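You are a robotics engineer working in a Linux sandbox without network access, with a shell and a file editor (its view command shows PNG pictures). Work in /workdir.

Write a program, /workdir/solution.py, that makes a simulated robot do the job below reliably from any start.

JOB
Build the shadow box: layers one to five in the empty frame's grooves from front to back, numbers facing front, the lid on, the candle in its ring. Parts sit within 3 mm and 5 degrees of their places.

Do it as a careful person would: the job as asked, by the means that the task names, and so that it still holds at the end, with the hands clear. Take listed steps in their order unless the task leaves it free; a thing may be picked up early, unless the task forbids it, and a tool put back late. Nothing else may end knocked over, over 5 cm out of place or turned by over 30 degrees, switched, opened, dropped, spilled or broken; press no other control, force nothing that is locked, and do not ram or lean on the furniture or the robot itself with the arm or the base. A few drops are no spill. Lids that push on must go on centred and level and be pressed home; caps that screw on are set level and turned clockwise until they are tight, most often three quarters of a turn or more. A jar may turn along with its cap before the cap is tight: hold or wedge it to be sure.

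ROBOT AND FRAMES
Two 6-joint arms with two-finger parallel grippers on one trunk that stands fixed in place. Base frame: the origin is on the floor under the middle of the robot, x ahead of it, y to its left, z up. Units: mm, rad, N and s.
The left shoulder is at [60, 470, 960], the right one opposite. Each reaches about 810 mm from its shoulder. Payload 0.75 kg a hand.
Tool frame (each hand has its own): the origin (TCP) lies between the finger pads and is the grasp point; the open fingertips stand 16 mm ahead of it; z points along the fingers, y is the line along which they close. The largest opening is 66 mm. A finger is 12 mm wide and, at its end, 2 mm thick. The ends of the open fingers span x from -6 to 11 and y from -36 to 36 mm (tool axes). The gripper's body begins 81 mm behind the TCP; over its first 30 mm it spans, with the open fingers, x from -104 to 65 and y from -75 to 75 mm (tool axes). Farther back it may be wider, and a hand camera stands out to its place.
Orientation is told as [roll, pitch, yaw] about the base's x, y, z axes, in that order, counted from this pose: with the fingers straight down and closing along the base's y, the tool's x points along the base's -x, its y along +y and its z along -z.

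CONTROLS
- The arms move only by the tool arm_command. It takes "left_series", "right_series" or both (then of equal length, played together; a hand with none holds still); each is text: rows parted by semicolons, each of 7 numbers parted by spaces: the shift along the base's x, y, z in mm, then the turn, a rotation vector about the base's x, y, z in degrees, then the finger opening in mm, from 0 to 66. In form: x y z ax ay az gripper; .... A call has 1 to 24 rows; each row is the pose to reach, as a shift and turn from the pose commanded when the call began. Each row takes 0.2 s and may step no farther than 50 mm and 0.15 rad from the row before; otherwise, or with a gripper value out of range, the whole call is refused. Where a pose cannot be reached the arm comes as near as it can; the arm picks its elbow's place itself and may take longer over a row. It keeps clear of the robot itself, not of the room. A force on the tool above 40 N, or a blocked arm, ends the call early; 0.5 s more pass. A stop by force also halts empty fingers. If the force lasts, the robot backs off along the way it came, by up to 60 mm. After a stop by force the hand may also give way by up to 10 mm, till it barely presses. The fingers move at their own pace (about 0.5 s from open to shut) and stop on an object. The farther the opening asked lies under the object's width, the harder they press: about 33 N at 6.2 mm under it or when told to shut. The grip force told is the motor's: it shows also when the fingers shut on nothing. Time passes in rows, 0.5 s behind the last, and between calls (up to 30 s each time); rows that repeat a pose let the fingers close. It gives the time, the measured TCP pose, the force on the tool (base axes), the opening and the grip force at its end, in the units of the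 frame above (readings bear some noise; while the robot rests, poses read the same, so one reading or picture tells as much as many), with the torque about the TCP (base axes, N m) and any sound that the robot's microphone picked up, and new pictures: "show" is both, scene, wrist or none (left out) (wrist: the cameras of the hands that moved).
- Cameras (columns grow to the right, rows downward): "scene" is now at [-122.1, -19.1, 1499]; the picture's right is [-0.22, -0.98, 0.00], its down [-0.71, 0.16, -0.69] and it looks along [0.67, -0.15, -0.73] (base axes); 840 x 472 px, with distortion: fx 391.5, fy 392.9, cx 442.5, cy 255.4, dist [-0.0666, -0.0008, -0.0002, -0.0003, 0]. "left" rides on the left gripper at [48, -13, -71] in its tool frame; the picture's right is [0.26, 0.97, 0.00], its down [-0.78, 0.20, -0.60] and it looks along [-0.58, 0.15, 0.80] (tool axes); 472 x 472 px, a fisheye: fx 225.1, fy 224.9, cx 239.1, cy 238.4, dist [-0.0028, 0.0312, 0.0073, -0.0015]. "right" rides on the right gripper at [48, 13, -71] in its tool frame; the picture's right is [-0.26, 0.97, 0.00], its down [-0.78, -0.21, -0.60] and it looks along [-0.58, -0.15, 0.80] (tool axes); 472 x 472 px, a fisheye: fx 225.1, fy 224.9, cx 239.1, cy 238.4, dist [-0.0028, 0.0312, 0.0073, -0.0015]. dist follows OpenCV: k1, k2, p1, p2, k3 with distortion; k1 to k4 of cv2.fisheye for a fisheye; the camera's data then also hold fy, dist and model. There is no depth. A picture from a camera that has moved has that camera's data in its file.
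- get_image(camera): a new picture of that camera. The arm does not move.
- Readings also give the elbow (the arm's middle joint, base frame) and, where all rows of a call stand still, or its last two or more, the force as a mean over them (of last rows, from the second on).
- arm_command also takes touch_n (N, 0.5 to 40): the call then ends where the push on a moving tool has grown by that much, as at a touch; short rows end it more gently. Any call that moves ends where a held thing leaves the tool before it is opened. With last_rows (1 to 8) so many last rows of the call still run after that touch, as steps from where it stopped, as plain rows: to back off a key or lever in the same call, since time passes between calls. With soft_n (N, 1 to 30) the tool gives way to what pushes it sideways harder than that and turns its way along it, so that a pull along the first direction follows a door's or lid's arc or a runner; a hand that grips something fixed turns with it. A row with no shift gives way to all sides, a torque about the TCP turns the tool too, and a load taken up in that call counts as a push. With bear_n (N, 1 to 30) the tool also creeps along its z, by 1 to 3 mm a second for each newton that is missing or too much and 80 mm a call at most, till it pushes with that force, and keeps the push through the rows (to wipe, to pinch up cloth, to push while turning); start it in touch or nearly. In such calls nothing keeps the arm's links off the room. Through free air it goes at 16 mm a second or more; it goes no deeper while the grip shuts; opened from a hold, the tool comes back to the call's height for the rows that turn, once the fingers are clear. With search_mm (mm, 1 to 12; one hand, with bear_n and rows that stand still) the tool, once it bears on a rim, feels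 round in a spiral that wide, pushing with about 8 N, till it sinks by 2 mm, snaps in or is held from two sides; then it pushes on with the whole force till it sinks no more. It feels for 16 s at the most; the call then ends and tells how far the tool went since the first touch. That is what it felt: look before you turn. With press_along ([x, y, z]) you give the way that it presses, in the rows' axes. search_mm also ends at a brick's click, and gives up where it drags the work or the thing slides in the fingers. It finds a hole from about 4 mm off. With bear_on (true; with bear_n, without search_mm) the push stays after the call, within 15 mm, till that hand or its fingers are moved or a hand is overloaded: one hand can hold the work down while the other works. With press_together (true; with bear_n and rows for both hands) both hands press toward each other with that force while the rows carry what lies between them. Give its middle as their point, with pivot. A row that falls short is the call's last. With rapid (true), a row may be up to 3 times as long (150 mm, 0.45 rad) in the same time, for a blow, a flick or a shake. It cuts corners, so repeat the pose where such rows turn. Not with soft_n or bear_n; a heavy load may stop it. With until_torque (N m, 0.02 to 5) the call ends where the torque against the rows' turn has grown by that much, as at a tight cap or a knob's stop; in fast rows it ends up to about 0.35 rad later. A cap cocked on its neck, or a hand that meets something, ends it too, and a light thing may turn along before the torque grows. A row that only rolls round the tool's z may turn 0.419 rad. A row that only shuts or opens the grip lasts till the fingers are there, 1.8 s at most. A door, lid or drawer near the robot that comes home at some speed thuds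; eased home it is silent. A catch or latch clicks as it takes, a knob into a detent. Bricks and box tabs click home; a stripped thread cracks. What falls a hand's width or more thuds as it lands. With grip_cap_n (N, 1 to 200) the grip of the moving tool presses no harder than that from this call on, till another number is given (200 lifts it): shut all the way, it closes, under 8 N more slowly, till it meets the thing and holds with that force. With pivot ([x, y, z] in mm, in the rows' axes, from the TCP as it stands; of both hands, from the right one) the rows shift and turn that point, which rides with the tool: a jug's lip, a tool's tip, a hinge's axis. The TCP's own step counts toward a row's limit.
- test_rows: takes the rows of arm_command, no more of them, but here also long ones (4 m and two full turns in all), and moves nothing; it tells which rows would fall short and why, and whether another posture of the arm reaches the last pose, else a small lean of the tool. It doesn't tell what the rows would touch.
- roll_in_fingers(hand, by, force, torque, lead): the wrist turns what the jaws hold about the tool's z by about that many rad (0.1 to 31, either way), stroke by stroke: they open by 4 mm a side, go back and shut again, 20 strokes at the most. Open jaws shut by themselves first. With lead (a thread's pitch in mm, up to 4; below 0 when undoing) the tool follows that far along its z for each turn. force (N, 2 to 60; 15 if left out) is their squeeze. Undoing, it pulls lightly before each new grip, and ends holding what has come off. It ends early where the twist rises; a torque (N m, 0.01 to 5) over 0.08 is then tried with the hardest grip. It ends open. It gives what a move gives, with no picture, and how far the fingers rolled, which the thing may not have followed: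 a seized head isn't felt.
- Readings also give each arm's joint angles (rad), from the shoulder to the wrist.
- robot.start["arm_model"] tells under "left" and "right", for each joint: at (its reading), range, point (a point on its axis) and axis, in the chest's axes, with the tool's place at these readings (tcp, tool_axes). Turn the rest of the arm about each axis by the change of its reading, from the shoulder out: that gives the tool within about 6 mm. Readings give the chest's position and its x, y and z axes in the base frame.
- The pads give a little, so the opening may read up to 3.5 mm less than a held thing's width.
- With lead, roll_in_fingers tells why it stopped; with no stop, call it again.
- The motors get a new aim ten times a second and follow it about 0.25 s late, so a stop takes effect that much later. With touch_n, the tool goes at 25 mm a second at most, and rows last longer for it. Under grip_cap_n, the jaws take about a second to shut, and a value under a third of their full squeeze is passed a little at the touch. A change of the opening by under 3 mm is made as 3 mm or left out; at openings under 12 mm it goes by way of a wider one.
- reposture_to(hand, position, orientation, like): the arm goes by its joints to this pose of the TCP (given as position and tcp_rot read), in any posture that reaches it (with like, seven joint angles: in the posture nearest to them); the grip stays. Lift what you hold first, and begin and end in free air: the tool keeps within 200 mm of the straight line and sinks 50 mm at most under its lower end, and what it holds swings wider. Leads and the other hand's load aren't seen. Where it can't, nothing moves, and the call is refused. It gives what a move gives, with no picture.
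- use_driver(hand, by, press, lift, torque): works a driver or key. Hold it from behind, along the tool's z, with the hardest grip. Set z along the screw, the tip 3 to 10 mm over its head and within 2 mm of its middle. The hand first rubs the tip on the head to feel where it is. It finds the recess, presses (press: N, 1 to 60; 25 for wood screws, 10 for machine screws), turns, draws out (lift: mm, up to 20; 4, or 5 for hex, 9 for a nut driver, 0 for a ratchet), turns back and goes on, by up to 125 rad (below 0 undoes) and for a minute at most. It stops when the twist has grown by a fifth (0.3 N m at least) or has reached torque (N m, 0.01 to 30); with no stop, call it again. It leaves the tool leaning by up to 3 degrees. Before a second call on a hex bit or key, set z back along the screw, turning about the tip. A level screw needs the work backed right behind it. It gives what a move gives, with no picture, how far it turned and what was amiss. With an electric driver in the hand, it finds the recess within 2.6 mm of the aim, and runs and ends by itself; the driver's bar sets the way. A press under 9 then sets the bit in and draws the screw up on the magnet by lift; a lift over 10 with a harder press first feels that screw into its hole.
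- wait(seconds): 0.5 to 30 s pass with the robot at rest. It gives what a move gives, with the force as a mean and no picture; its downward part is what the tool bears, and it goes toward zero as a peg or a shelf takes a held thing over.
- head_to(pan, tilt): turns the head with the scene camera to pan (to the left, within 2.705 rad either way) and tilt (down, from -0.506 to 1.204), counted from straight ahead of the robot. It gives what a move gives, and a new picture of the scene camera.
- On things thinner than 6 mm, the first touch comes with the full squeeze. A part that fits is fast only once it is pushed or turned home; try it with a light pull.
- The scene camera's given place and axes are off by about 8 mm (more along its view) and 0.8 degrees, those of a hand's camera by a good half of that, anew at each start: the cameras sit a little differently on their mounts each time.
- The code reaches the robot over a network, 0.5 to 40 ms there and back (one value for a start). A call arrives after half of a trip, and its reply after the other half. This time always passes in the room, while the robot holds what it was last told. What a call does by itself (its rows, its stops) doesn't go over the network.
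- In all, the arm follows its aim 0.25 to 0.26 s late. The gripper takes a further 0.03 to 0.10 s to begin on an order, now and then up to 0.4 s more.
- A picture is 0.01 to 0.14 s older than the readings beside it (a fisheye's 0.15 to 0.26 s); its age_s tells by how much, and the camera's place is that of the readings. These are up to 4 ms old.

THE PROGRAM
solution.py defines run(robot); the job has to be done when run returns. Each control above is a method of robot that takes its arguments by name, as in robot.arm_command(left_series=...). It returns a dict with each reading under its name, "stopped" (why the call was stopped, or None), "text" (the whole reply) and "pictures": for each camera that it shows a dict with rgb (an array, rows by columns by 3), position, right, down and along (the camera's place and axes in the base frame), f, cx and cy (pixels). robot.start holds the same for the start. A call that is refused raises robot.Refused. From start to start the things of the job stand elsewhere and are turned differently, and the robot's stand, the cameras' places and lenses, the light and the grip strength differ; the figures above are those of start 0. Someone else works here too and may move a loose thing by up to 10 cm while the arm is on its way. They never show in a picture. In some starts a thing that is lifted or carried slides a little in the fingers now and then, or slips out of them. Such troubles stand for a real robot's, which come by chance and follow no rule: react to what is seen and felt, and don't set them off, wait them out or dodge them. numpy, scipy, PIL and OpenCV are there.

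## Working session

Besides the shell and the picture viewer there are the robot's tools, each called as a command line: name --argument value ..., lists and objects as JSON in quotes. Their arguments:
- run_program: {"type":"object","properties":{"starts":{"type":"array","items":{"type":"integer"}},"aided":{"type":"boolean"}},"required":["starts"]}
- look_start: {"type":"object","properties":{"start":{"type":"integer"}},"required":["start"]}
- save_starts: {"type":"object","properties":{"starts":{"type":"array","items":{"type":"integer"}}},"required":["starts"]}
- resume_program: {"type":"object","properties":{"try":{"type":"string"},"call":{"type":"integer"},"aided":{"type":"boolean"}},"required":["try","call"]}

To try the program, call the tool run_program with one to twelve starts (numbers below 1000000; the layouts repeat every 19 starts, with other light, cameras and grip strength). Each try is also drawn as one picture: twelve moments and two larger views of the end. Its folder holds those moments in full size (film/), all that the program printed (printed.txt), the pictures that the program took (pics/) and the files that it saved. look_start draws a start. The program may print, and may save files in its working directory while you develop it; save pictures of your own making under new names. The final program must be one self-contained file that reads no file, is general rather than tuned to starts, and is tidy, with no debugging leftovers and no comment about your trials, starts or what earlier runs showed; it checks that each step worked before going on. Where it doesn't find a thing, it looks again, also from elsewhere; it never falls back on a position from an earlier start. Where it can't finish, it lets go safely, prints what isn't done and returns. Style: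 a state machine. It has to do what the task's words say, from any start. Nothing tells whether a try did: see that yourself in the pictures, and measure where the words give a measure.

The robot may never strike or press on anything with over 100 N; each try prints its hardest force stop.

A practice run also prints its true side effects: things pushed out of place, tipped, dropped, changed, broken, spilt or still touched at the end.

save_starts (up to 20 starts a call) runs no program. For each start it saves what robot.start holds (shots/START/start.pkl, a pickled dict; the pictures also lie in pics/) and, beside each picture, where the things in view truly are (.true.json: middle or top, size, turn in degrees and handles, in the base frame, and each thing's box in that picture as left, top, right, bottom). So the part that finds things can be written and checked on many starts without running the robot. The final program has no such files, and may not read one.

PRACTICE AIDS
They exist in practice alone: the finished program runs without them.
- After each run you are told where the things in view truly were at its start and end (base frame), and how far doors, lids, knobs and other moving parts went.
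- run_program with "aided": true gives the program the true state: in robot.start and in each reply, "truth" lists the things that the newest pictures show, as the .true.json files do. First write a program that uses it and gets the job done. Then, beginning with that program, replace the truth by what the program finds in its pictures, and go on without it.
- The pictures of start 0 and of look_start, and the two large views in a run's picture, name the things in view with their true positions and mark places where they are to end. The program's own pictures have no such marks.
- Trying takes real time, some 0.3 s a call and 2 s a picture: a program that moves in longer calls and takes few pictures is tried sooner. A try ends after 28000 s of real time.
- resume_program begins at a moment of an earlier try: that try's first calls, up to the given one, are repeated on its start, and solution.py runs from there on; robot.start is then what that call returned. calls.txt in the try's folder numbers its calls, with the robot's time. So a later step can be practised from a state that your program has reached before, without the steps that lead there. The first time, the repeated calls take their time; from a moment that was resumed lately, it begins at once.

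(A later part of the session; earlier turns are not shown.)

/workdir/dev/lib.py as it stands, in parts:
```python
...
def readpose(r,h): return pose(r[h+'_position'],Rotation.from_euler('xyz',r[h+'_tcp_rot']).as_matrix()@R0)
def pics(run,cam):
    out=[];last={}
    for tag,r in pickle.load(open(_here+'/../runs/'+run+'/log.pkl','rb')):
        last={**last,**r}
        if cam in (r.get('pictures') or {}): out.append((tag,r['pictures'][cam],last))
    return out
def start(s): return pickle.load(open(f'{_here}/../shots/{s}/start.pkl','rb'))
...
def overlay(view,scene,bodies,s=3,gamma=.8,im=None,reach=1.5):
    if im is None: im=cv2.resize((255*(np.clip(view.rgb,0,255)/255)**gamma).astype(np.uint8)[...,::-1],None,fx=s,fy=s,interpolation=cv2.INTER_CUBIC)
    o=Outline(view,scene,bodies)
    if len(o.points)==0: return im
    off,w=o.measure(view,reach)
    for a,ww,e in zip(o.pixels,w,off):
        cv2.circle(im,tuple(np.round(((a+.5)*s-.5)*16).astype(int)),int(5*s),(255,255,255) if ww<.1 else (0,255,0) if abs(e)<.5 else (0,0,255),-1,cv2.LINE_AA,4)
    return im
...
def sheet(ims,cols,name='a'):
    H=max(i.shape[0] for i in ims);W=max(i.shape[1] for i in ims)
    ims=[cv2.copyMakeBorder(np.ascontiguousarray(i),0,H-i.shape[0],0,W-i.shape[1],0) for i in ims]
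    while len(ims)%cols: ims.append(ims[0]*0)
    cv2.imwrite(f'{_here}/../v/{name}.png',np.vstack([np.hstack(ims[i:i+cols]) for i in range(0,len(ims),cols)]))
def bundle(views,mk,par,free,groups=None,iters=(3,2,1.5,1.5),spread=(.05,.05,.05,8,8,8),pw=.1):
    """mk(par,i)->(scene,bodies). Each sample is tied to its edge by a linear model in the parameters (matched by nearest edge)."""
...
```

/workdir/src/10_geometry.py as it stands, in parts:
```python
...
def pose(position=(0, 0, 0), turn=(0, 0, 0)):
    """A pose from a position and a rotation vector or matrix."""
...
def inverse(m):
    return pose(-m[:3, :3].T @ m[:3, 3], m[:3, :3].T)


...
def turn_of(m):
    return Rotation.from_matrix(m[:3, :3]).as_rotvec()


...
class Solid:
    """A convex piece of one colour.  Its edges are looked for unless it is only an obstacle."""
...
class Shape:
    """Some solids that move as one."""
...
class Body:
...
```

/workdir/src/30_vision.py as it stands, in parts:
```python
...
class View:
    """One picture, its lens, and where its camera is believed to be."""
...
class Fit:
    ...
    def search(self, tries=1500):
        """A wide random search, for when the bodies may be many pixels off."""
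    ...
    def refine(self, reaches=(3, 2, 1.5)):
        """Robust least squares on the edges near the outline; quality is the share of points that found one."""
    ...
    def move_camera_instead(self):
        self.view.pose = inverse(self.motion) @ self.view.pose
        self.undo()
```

View /workdir/v/a.png

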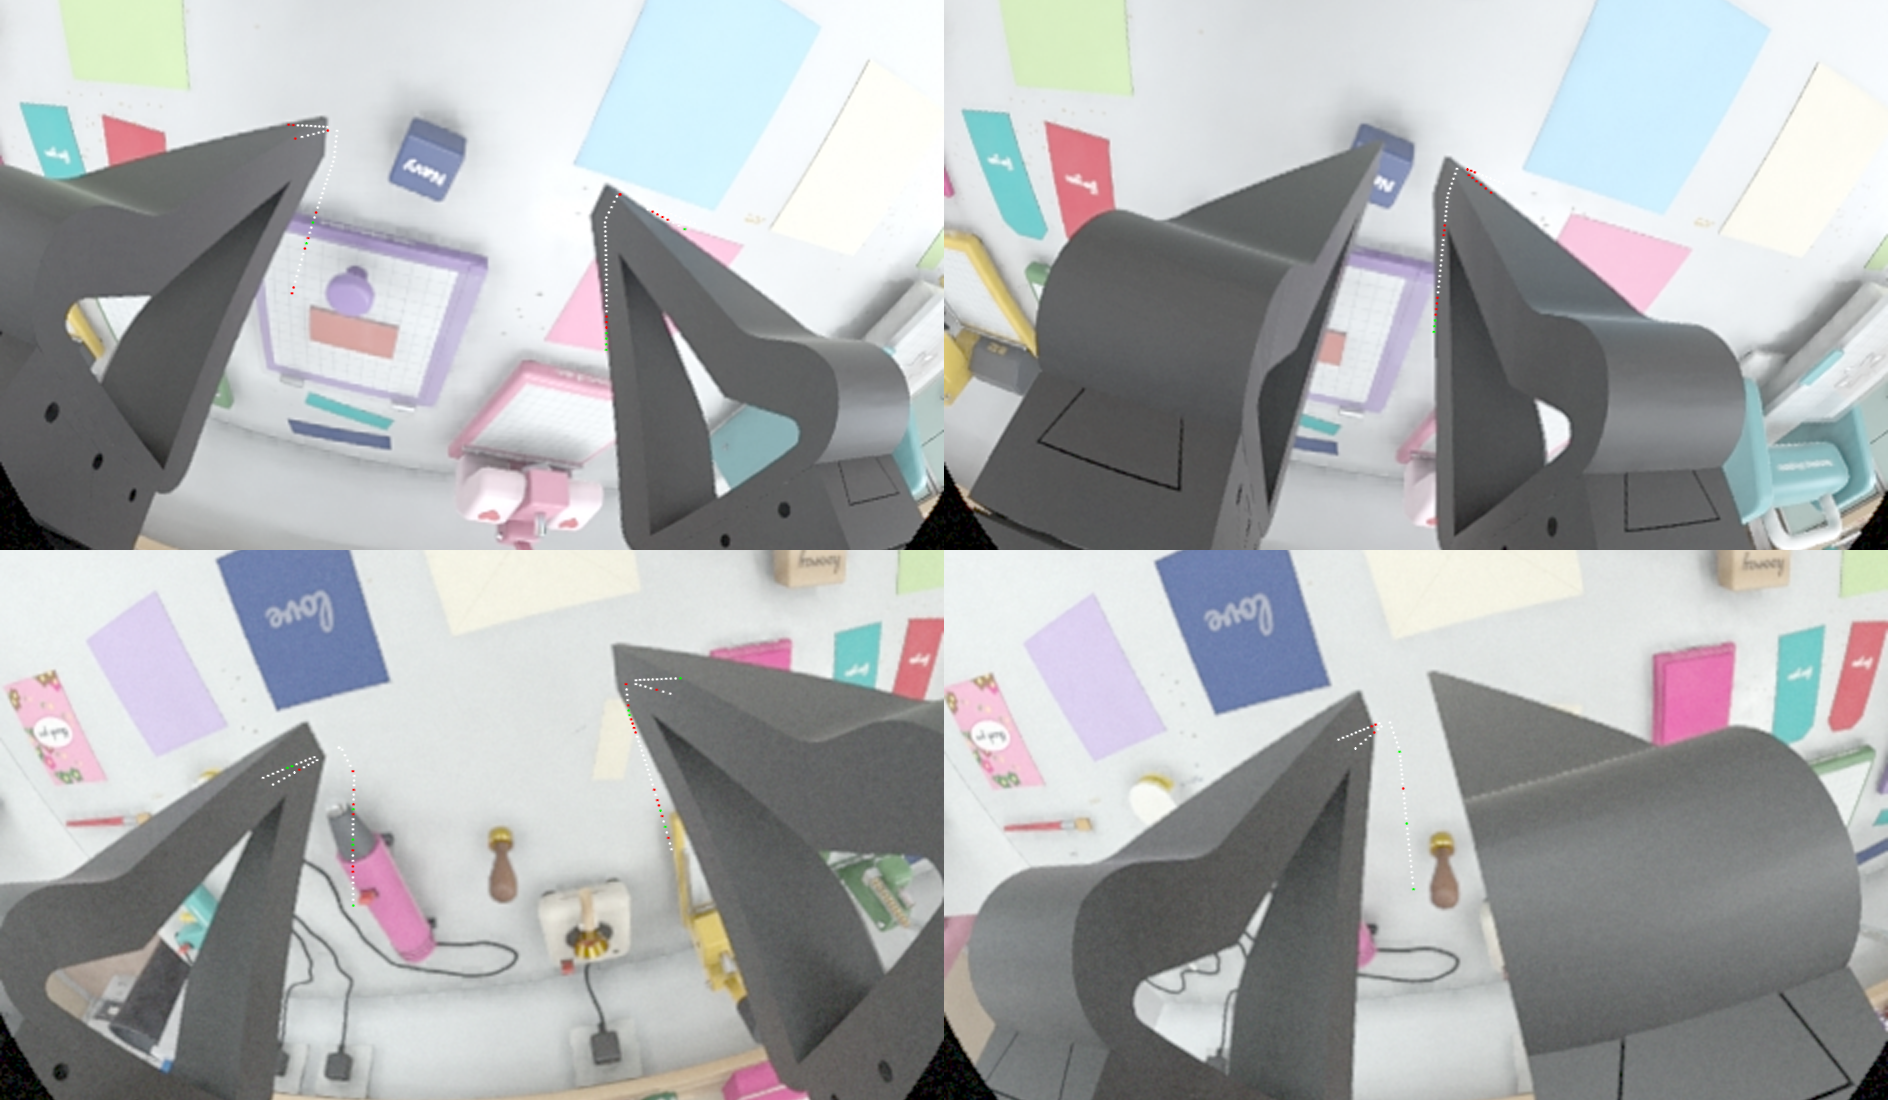

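```bash
cd /workdir/dev; cat > t6.py <<'E'
from lib import *
BLACK=(2,2,2)
def finger(q,s):
    P=[(q['a0'],0,16),(q['b0'],0,16),(q['a0'],q['t0'],16),(q['b0'],q['t0'],16),
       (q['a1'],q['yi'],-8),(q['b1'],q['yi'],-8),(q['a2'],q['t1'],-8),(q['b1'],q['t1'],-8)]
    f=lambda P:[(x,s*(y+q['y0']),z) for x,y,z in P]
    sh=Shape([Solid(f(P),BLACK)]); sh.edges=sh.edges[sh.edges[:,:2,2].max(1)>0]; return sh
par=dict(a0=5,b0=-5,t0=1,a1=14,a2=14,b1=-15,t1=15,y0=0,yi=1)
D=[]
for g,h in enumerate(HANDS):
    for tag,p,r in pics('006_start9',h)[-5:-1]: D.append((View(p),readpose(r,h),r[h+'_grip_width'],g))
for s in range(19):
    d=start(s)
    for h in HANDS: D.append((View(d['pictures'][h]),readpose(d,h),d[h+'_grip_width'],D[-1][3]+1))
for v,Tl,w,g in D: v.nom=v.pose=inverse(Tl)@v.pose
def mk(q,i):
    fs=[Body(finger(q,s),pose([0,s*D[i][2]/2,0])) for s in (1,-1)]; return fs,fs
sp=(.008,.008,.008,3,3,4)
for rep in range(2):
  for i,(v,Tl,w,g) in enumerate(D):
    if i<8 and i%4: v.pose=D[i-1][0].pose.copy(); continue
    v.pose=v.nom.copy(); fs,_=mk(par,i); f=Fit(v,fs,fs,v.pose,sp).search(500).refine(); f.move_camera_instead()
  par,tot=bundle([d[0] for d in D],mk,par,list(par),[d[3] for d in D],iters=(4,3,2,1.5,1.5),spread=sp,pw=1)
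E=np.array([np.r_[(v.pose[:3,3]-v.nom[:3,3]),turn_of(v.pose@inverse(v.nom))/DEG] for v,_,_,_ in D[8:]])
print(E.mean(0).round(2),E.std(0).round(2),E[::2].mean(0).round(2),E[1::2].mean(0).round(2))
print(np.array([np.r_[(v.pose[:3,3]-v.nom[:3,3]),turn_of(v.pose@inverse(v.nom))/DEG] for v,_,_,_ in [D[0],D[4],D[26],D[27]]]).round(2))
print(np.array([d[0].nom[:3,3] for d in D[8:]])[::2].std(0))
ims=[overlay(D[i][0],*mk(par,i),2,.5)[280:620,100:820] for i in (0,3,4,7,10,11)]
sheet(ims,2)
E
time python3 t6.py
```

```text
4 5006 0.61 0.223 {'a0': 5.05, 'b0': -4.47, 't0': -1.0, 'a1': 13.32, 'a2': 12.05, 'b1': -13.0, 't1': 13.0, 'y0': 0.15, 'yi': 2.3}
3 4781 0.86 0.106 {'a0': 5.76, 'b0': -4.23, 't0': -1.26, 'a1': 12.71, 'a2': 10.24, 'b1': -12.43, 't1': 11.37, 'y0': 1.27, 'yi': 0.87}
2 4430 0.97 0.083 {'a0': 5.51, 'b0': -4.39, 't0': -1.41, 'a1': 12.57, 'a2': 10.28, 'b1': -12.51, 't1': 10.59, 'y0': 1.43, 'yi': 0.72}
1.5 4346 0.97 0.08 {'a0': 5.43, 'b0': -4.46, 't0': -1.45, 'a1': 12.49, 'a2': 10.21, 'b1': -12.59, 't1': 10.54, 'y0': 1.46, 'yi': 0.69}
1.5 4336 0.97 0.08 {'a0': 5.38, 'b0': -4.51, 't0': -1.46, 'a1': 12.45, 'a2': 10.16, 'b1': -12.64, 't1': 10.53, 'y0': 1.47, 'yi': 0.68}
4 4336 0.98 0.078 {'a0': 5.38, 'b0': -4.55, 't0': -1.42, 'a1': 12.44, 'a2': 10.2, 'b1': -12.65, 't1': 10.43, 'y0': 1.5, 'yi': 0.71}
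3 4320 0.98 0.077 {'a0': 5.37, 'b0': -4.55, 't0': -1.41, 'a1': 12.43, 'a2': 10.2, 'b1': -12.65, 't1': 10.41, 'y0': 1.48, 'yi': 0.72}
2 4326 0.98 0.077 {'a0': 5.37, 'b0': -4.55, 't0': -1.42, 'a1': 12.43, 'a2': 10.2, 'b1': -12.66, 't1': 10.4, 'y0': 1.49, 'yi': 0.71}
1.5 4330 0.98 0.075 {'a0': 5.36, 'b0': -4.55, 't0': -1.43, 'a1': 12.43, 'a2': 10.21, 'b1': -12.66, 't1': 10.39, 'y0': 1.5, 'yi': 0.7}
1.5 4320 0.98 0.074 {'a0': 5.36, 'b0': -4.55, 't0': -1.43, 'a1': 12.42, 'a2': 10.21, 'b1': -12.66, 't1': 10.38, 'y0': 1.5, 'yi': 0.7}
[-3.89 -0.03  0.62 -0.1  -0.09 -0.  ] [4.47 2.34 4.46 0.21 0.26 0.3 ] [-3.29 -0.05  0.86 -0.1  -0.04 -0.15] [-4.49 -0.01  0.37 -0.1  -0.15  0.15]
[[ 1.07  3.73 -3.    0.45 -0.1  -0.08]
 [-9.1   3.29  3.04  0.08  0.14  0.24]
 [ 1.19  2.99 -2.65  0.22 -0.17 -0.29]
 [-8.69  3.15  3.36  0.14 -0.19  0.25]]
[0.2397357  0.168268   0.14731755]
real	0m16.274s
user	0m17.490s
sys	0m0.496s
```

View /workdir/v/a.png

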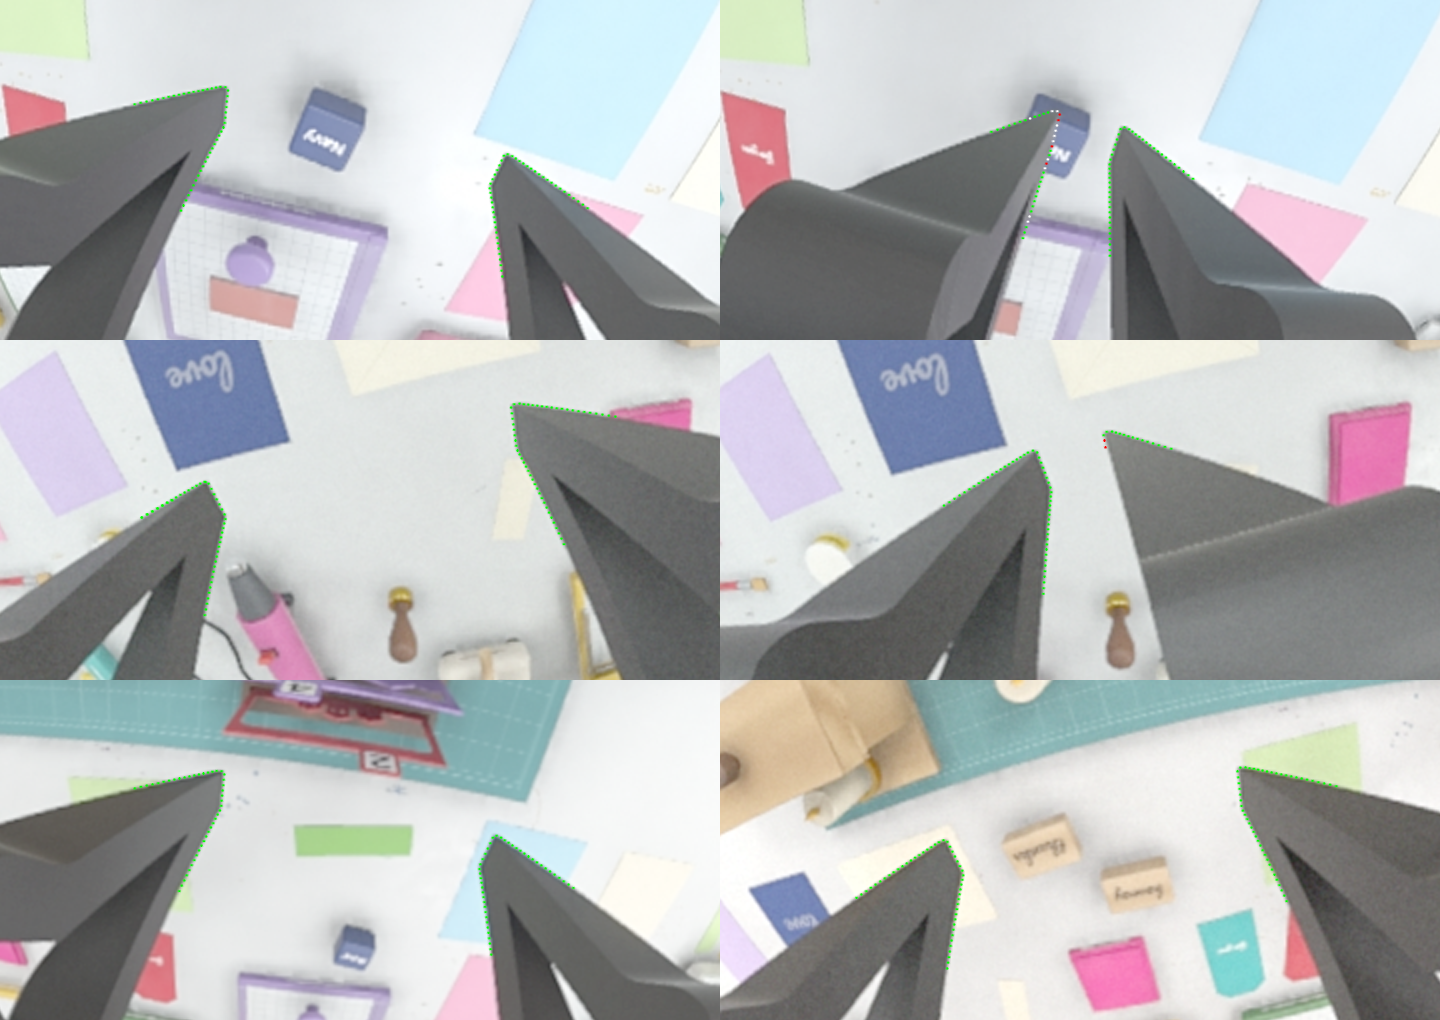

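```bash
cd /workdir/dev
cat > ../src/20_shapes.py <<'E'

# ---------------------------------------------------------------- the things

MAT_TOP = 749.0
WOOD, RIB, PAPER, WALNUT = (165, 125, 78), (205, 175, 120), (235, 225, 185), (72, 54, 46)
BRASS, WAX, FLAME, TEAL, BLACK = (190, 150, 45), (225, 220, 195), (225, 165, 60), (58, 115, 112), (2, 2, 2)
LAYER_COLOURS = {1: (45, 100, 62), 2: (140, 38, 48), 3: (38, 140, 140), 4: (105, 68, 150), 5: (42, 62, 135)}


def finger_shape(side, whole):
    """One finger, with y counted from its pad.  Only the edges of its tip are looked for."""
    tip = [(x, y, 16) for x in (-2.05, 7.86) for y in (0.07, 1.5)]
    tip += [(14.9, 2.2, -8), (-10.2, 2.2, -8), (12.7, 11.9, -8), (-10.2, 11.9, -8)]
    pieces = [tip]
    if whole:
        pieces = [[(x, y, 17) for x in (-3, 9) for y in (0, 2)]
                  + [(x, y, -16) for x in (-14, 18.5) for y in (2.5, 17)],
                  [(x, y, z) for x, z in ((18, -15), (25, -22), (28, -32), (24, -75), (-28, -75), (-26, -40), (-14, -15))
                   for y in (2.5, 18 if z > -20 else 30)]]
    shape = Shape([Solid([(x, side * y, z) for x, y, z in piece], BLACK, not whole) for piece in pieces])
    shape.edges = shape.edges[shape.edges[:, :2, 2].max(1, initial=0) > 0]
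    return shape


FINGERS = {side: finger_shape(side, True) for side in (1, -1)}
FINGER_TIPS = {side: finger_shape(side, False) for side in (1, -1)}
E
cat > t7.py <<'E'
from lib import *
def calib(run,h):
    tag,p,r=pics(run,h)[3]; v=View(p); Tl=readpose(r,h); v.pose=nom=inverse(Tl)@v.pose
    fs=[Body(FINGER_TIPS[s],pose([0,s*r[h+'_grip_width']/2,0])) for s in (1,-1)]
    f=Fit(v,fs,fs,v.pose,(.006,.006,.006,3,3,6)).search(500).refine(); f.move_camera_instead(); print('mount',f.quality,v.pose[:3,3]-nom[:3,3]); return v.pose
def fingers(v,mount,w): return [Body(FINGERS[s],v.pose@inverse(mount)@pose([0,s*w/2,0])) for s in (1,-1)]
def layer(q,k):
    c=LAYER_COLOURS[k]; x=(k-3)*q['tp']; t=q['th']/2
    return Shape([box((-q['hw'],q['hw']),(-t,t),(0,q['H']),c),box((x-q['tw'],x+q['tw']),(-t,t),(q['H']-1,q['top']),c)])
par=dict(hw=59,H=95,top=113,tw=10,tp=23,th=2,bx=66,by=75,bz=22,sp=30,z0=8,**{f'l{k}':3 for k in (1,2,3,4)},l5=-3,**{f'x{k}':0 for k in range(1,6)},**{f'y{k}':0 for k in range(1,6)})
W=pose([299,250,749],[0,0,-89*DEG]); mat=Body(Shape([box((-390,390),(-117.5,117.5),(-9,0),TEAL)]),pose([301,25,749],[0,0,-89*DEG]))
if __name__=='__main__':
  mount=calib('005_start8','left'); L=pics('005_start8','left')[:8]; V=[]
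  for tag,p,r in L: v=View(p); v.pose=readpose(r,'left')@mount; V.append(v)
  def mk(q,i):
    bs=[Body(Shape([box((-q['bx'],q['bx']),(-q['by'],q['by']),(0,q['bz']),WALNUT)]),W.copy())]
    for j,k in enumerate((3,5,1,4,2)):
        bs.append(Body(layer(q,k),W@pose([q[f'x{k}'],(j-2)*q['sp']+q[f'y{k}'],q['z0']],[-q[f'l{k}']*DEG,0,0])))
    return bs+[mat]+fingers(V[i],mount,66),bs
  for i,v in enumerate(V):
    sc,bs=mk(par,i); f=Fit(v,sc,bs,v.pose,(.035,.035,.035,5,5,5)).search().refine(); f.move_camera_instead(); print(i,f.quality,f.count,f.twist.round(3))
  par,tot=bundle(V,mk,par,[k for k in par if k not in ('z0','sp')],iters=(3,3,2,1.5,1.5),pw=.5)
  sheet([overlay(V[i],*mk(par,i),3,.6)[y:y+700,350:1100] for i,y in ((0,100),(3,0),(4,150),(6,350))],2)
E
time python3 t7.py
```

```text
mount 1.0 [ 0.21756019  4.19742421 -1.86394042]
0 0.6759308834836391 502 [0. 0. 0. 0. 0. 0.]
1 0.7327250715947938 237 [0. 0. 0. 0. 0. 0.]
2 0.6269872215866765 722 [0. 0. 0. 0. 0. 0.]
3 0.6380159484157383 550 [0. 0. 0. 0. 0. 0.]
4 0.6669012733631473 672 [0. 0. 0. 0. 0. 0.]
5 0.6055146077115654 564 [0. 0. 0. 0. 0. 0.]
6 0.5453177212030811 516 [0. 0. 0. 0. 0. 0.]
7 0.6031536370484768 465 [0. 0. 0. 0. 0. 0.]
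3 4350 0.79 0.177 {'hw': 59.46, 'H': 93.0, 'top': 113.2, 'tw': 10.05, 'tp': 22.28, 'th': 2.44, 'bx': 67.11, 'by': 76.13, 'bz': 20.63, 'l1': 3.03, 'l2': 2.87, 'l3': 2.89, 'l4': 2.7, 'l5': -2.74, 'x1': 0.03, 'x2': 0.11, 'x3': -0.14, 'x4': -0.11, 'x5': -0.05, 'y1': -0.04, 'y2': 1.3, 'y3': -0.93, 'y4': 0.99, 'y5': -0.5}
3 4767 0.82 0.186 {'hw': 59.41, 'H': 91.01, 'top': 114.21, 'tw': 10.07, 'tp': 22.15, 'th': 2.45, 'bx': 67.11, 'by': 76.2, 'bz': 20.63, 'l1': 3.07, 'l2': 2.98, 'l3': 3.26, 'l4': 2.75, 'l5': -2.45, 'x1': -0.11, 'x2': 0.06, 'x3': -0.1, 'x4': -0.16, 'x5': -0.15, 'y1': -0.05, 'y2': 1.18, 'y3': -1.45, 'y4': 0.96, 'y5': -0.86}
2 4817 0.82 0.179 {'hw': 59.41, 'H': 90.82, 'top': 114.12, 'tw': 10.07, 'tp': 22.15, 'th': 2.44, 'bx': 67.11, 'by': 76.23, 'bz': 20.52, 'l1': 3.1, 'l2': 3.06, 'l3': 3.21, 'l4': 2.8, 'l5': -2.49, 'x1': -0.18, 'x2': 0.01, 'x3': -0.14, 'x4': -0.17, 'x5': -0.17, 'y1': -0.02, 'y2': 1.11, 'y3': -1.39, 'y4': 0.98, 'y5': -0.79}
1.5 4818 0.82 0.171 {'hw': 59.37, 'H': 90.72, 'top': 114.03, 'tw': 10.09, 'tp': 22.14, 'th': 2.44, 'bx': 67.05, 'by': 76.23, 'bz': 20.49, 'l1': 3.1, 'l2': 3.04, 'l3': 3.21, 'l4': 2.76, 'l5': -2.5, 'x1': -0.14, 'x2': 0.05, 'x3': -0.12, 'x4': -0.06, 'x5': -0.13, 'y1': 0.0, 'y2': 1.11, 'y3': -1.35, 'y4': 1.03, 'y5': -0.75}
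1.5 4826 0.82 0.171 {'hw': 59.36, 'H': 90.65, 'top': 113.95, 'tw': 10.09, 'tp': 22.13, 'th': 2.43, 'bx': 67.04, 'by': 76.21, 'bz': 20.46, 'l1': 3.1, 'l2': 3.05, 'l3': 3.22, 'l4': 2.76, 'l5': -2.51, 'x1': -0.13, 'x2': 0.06, 'x3': -0.1, 'x4': -0.02, 'x5': -0.12, 'y1': 0.02, 'y2': 1.1, 'y3': -1.33, 'y4': 1.04, 'y5': -0.72}
real	0m11.765s
user	0m11.573s
sys	0m0.807s
```

View /workdir/v/a.png

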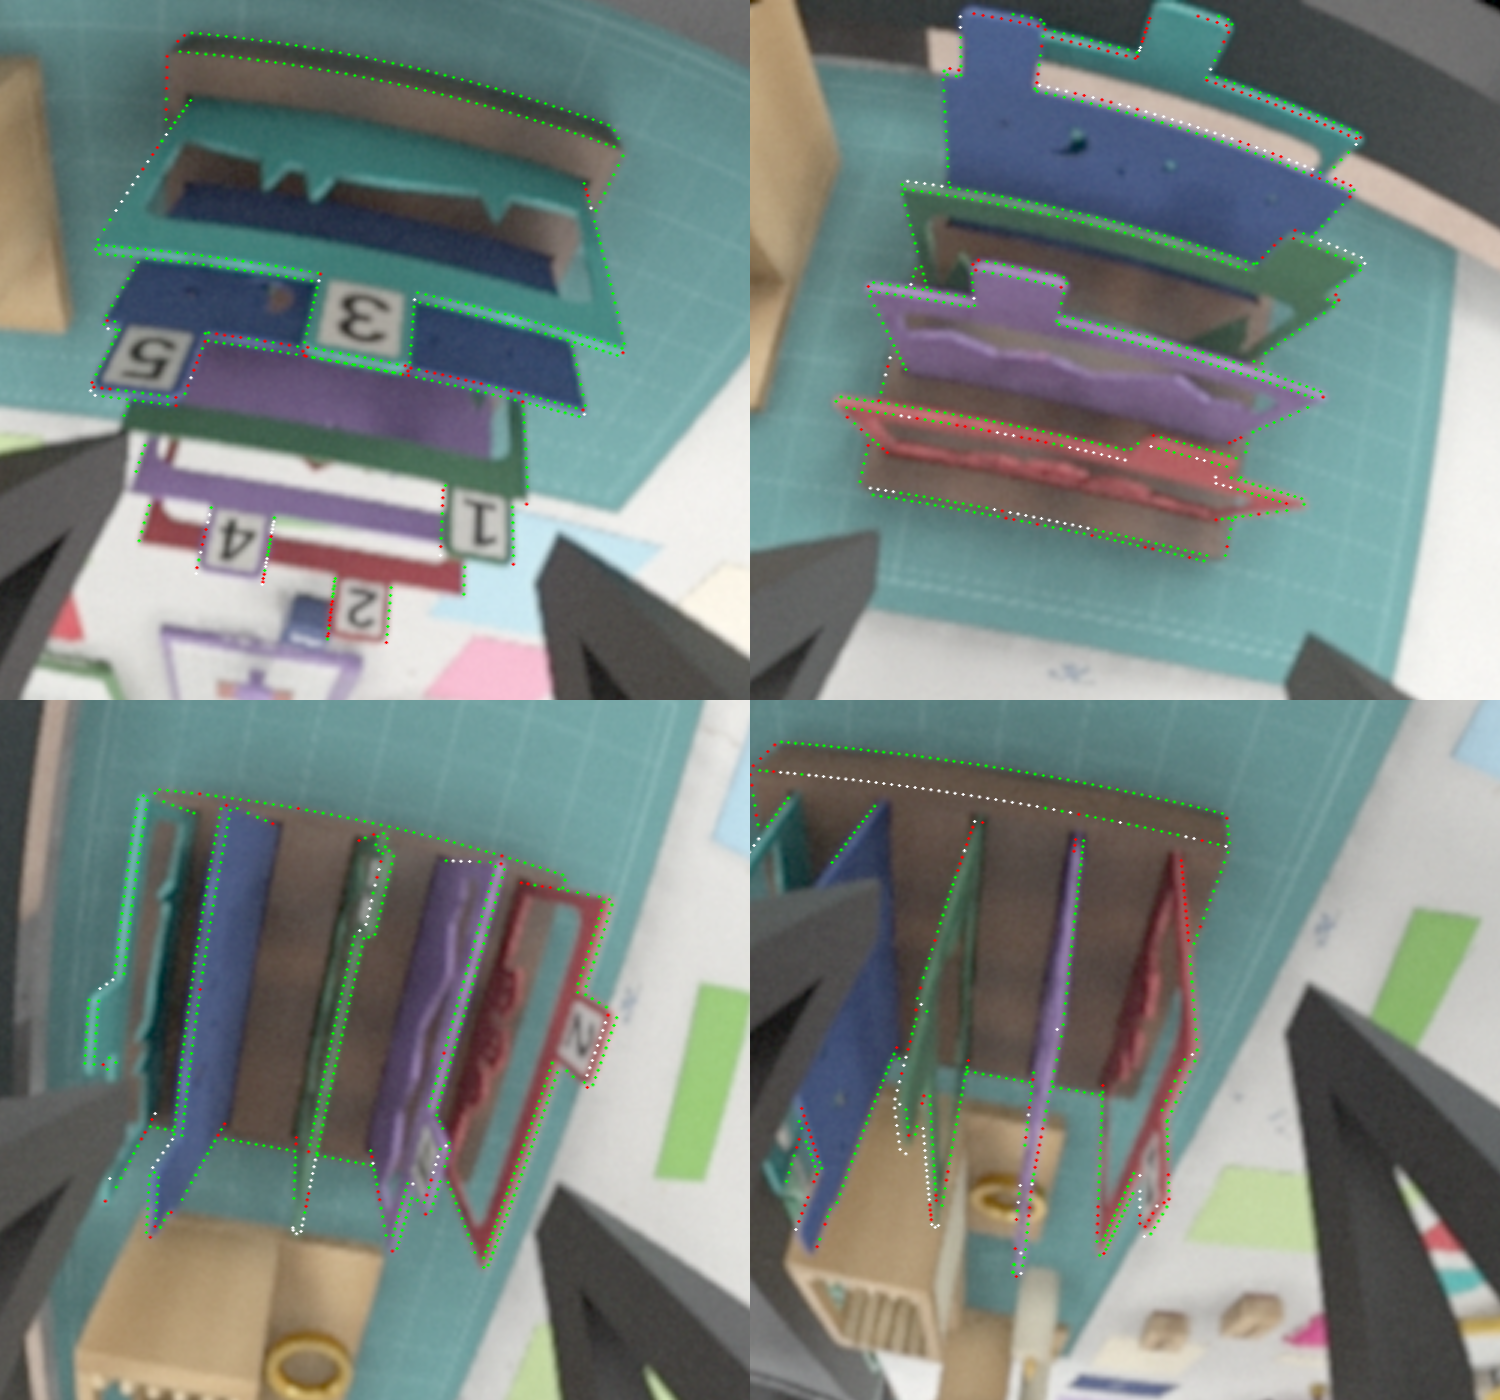

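```bash
cd /workdir && ls && cat src/10_geometry.py && cat src/20_shapes.py
```

```text
crop.py
dev
grid.py
mont.py
pics
runs
shots
solution.py
src
start0
tab.py
v
"""Builds the shadow box: five layers into the frame, the lid on, the candle into its ring.

The head camera finds the things.  Every grasp and every fit is then steered by a hand
camera, by laying 3-D models of the parts onto the edges in its picture.
Units are mm and rad; poses are 4 x 4 matrices in the base frame.
"""
import cv2
import numpy as np
from scipy.spatial import ConvexHull
from scipy.spatial.transform import Rotation

DEG = np.pi / 180
UP = np.array([0.0, 0.0, 1.0])
HANDS = ("left", "right")
SIDE = {"left": 1.0, "right": -1.0}


# ---------------------------------------------------------------- geometry

def pose(position=(0, 0, 0), turn=(0, 0, 0)):
    """A pose from a position and a rotation vector or matrix."""
    turn = np.asarray(turn, float)
    result = np.eye(4)
    result[:3, :3] = turn if turn.ndim == 2 else cv2.Rodrigues(turn)[0]
    result[:3, 3] = position
    return result


def inverse(m):
    return pose(-m[:3, :3].T @ m[:3, 3], m[:3, :3].T)


def apply(m, points):
    return np.asarray(points, float) @ m[:3, :3].T + m[:3, 3]


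def turn_of(m):
    return Rotation.from_matrix(m[:3, :3]).as_rotvec()


def yaw_of(m):
    return np.arctan2(m[1, 0], m[0, 0])


def lean_of(m):
    return np.arccos(np.clip(m[2, 2], -1, 1))


def lifted(m, height):
    return pose(height * UP) @ m


def wrap(angle):
    return (angle + np.pi) % (2 * np.pi) - np.pi


def unit(vectors):
    return vectors / (np.linalg.norm(vectors, axis=-1, keepdims=True) + 1e-12)


class Solid:
    """A convex piece of one colour.  Its edges are looked for unless it is only an obstacle."""

    def __init__(self, corners, colour, traced=True):
        hull = ConvexHull(np.asarray(corners, float))
        self.corners, self.colour = hull.points, colour
        self.planes = hull.equations[np.unique(hull.equations.round(5) + 0.0, axis=0, return_index=True)[1]]
        self.edges = []
        normals = hull.equations[:, :3]
        for face, neighbours in enumerate(hull.neighbors if traced else []):
            for opposite, other in enumerate(neighbours):
                if face < other and normals[face] @ normals[other] < 0.9999:
                    ends = hull.points[np.delete(hull.simplices[face], opposite)]
                    self.edges.append([ends[0], ends[1], normals[face], normals[other]])


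def box(xs, ys, zs, colour, traced=True):
    return Solid([(x, y, z) for x in xs for y in ys for z in zs], colour, traced)


def column(centre, rings, colour, traced=True):
    """An upright round piece, given as (radius, height) pairs."""
    angles = np.arange(24) * np.pi / 12
    return Solid([(centre[0] + r * np.cos(a), centre[1] + r * np.sin(a), z) for r, z in rings for a in angles],
                 colour, traced)


class Shape:
    """Some solids that move as one."""

    def __init__(self, solids):
        counts = [len(s.planes) for s in solids]
        self.planes = np.vstack([s.planes for s in solids])
        self.first = np.cumsum([0] + counts[:-1])
        self.owner = np.repeat(np.arange(len(solids)), counts)
        self.colours = np.array([s.colour for s in solids], float)
        self.edges = np.array([e for s in solids for e in s.edges]).reshape(-1, 4, 3)
        corners = np.vstack([s.corners for s in solids])
        self.low, self.high = corners.min(0), corners.max(0)

    def cast(self, origin, rays, shrink=0.0):
        """Distance, colour and normal of what each ray meets first."""
        slope = rays @ self.planes[:, :3].T
        slope[np.abs(slope) < 1e-9] = 1e-9
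        along = -(self.planes[:, :3] @ origin + self.planes[:, 3] + shrink) / slope
        entries = np.where(slope < 0, along, -np.inf)
        enter = np.maximum.reduceat(entries, self.first, axis=1)
        leave = np.minimum.reduceat(np.where(slope > 0, along, np.inf), self.first, axis=1)
        distance = np.where((enter < leave) & (enter > 0), enter, np.inf)
        solid = distance.argmin(1)
        face = np.where(self.owner == solid[:, None], entries, -np.inf).argmax(1)
        return distance.min(1), self.colours[solid], self.planes[face, :3]

    def may_meet(self, origin, rays):
        rays = np.where(np.abs(rays) < 1e-9, 1e-9, rays)
        a, b = (self.low - origin) / rays, (self.high - origin) / rays
        leave = np.maximum(a, b).min(1)
        return (np.minimum(a, b).max(1) <= leave) & (leave > 0)

    def gap(self, points):
        """About how far each point lies outside the shape."""
        heights = points @ self.planes[:, :3].T + self.planes[:, 3]
        return np.maximum.reduceat(heights, self.first, axis=1).min(1)


class Body:
    def __init__(self, shape, place):
        self.shape, self.pose = shape, place


# ---------------------------------------------------------------- the things

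MAT_TOP = 749.0
WOOD, RIB, PAPER, WALNUT = (165, 125, 78), (205, 175, 120), (235, 225, 185), (72, 54, 46)
BRASS, WAX, FLAME, TEAL, BLACK = (190, 150, 45), (225, 220, 195), (225, 165, 60), (58, 115, 112), (2, 2, 2)
LAYER_COLOURS = {1: (45, 100, 62), 2: (140, 38, 48), 3: (38, 140, 140), 4: (105, 68, 150), 5: (42, 62, 135)}


def finger_shape(side, whole):
    """One finger, with y counted from its pad.  Only the edges of its tip are looked for."""
    tip = [(x, y, 16) for x in (-2.05, 7.86) for y in (0.07, 1.5)]
    tip += [(14.9, 2.2, -8), (-10.2, 2.2, -8), (12.7, 11.9, -8), (-10.2, 11.9, -8)]
    pieces = [tip]
    if whole:
        pieces = [[(x, y, 17) for x in (-3, 9) for y in (0, 2)]
                  + [(x, y, -16) for x in (-14, 18.5) for y in (2.5, 17)],
                  [(x, y, z) for x, z in ((18, -15), (25, -22), (28, -32), (24, -75), (-28, -75), (-26, -40), (-14, -15))
                   for y in (2.5, 18 if z > -20 else 30)]]
    shape = Shape([Solid([(x, side * y, z) for x, y, z in piece], BLACK, not whole) for piece in pieces])
    shape.edges = shape.edges[shape.edges[:, :2, 2].max(1, initial=0) > 0]
    return shape


FINGERS = {side: finger_shape(side, True) for side in (1, -1)}
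FINGER_TIPS = {side: finger_shape(side, False) for side in (1, -1)}
```

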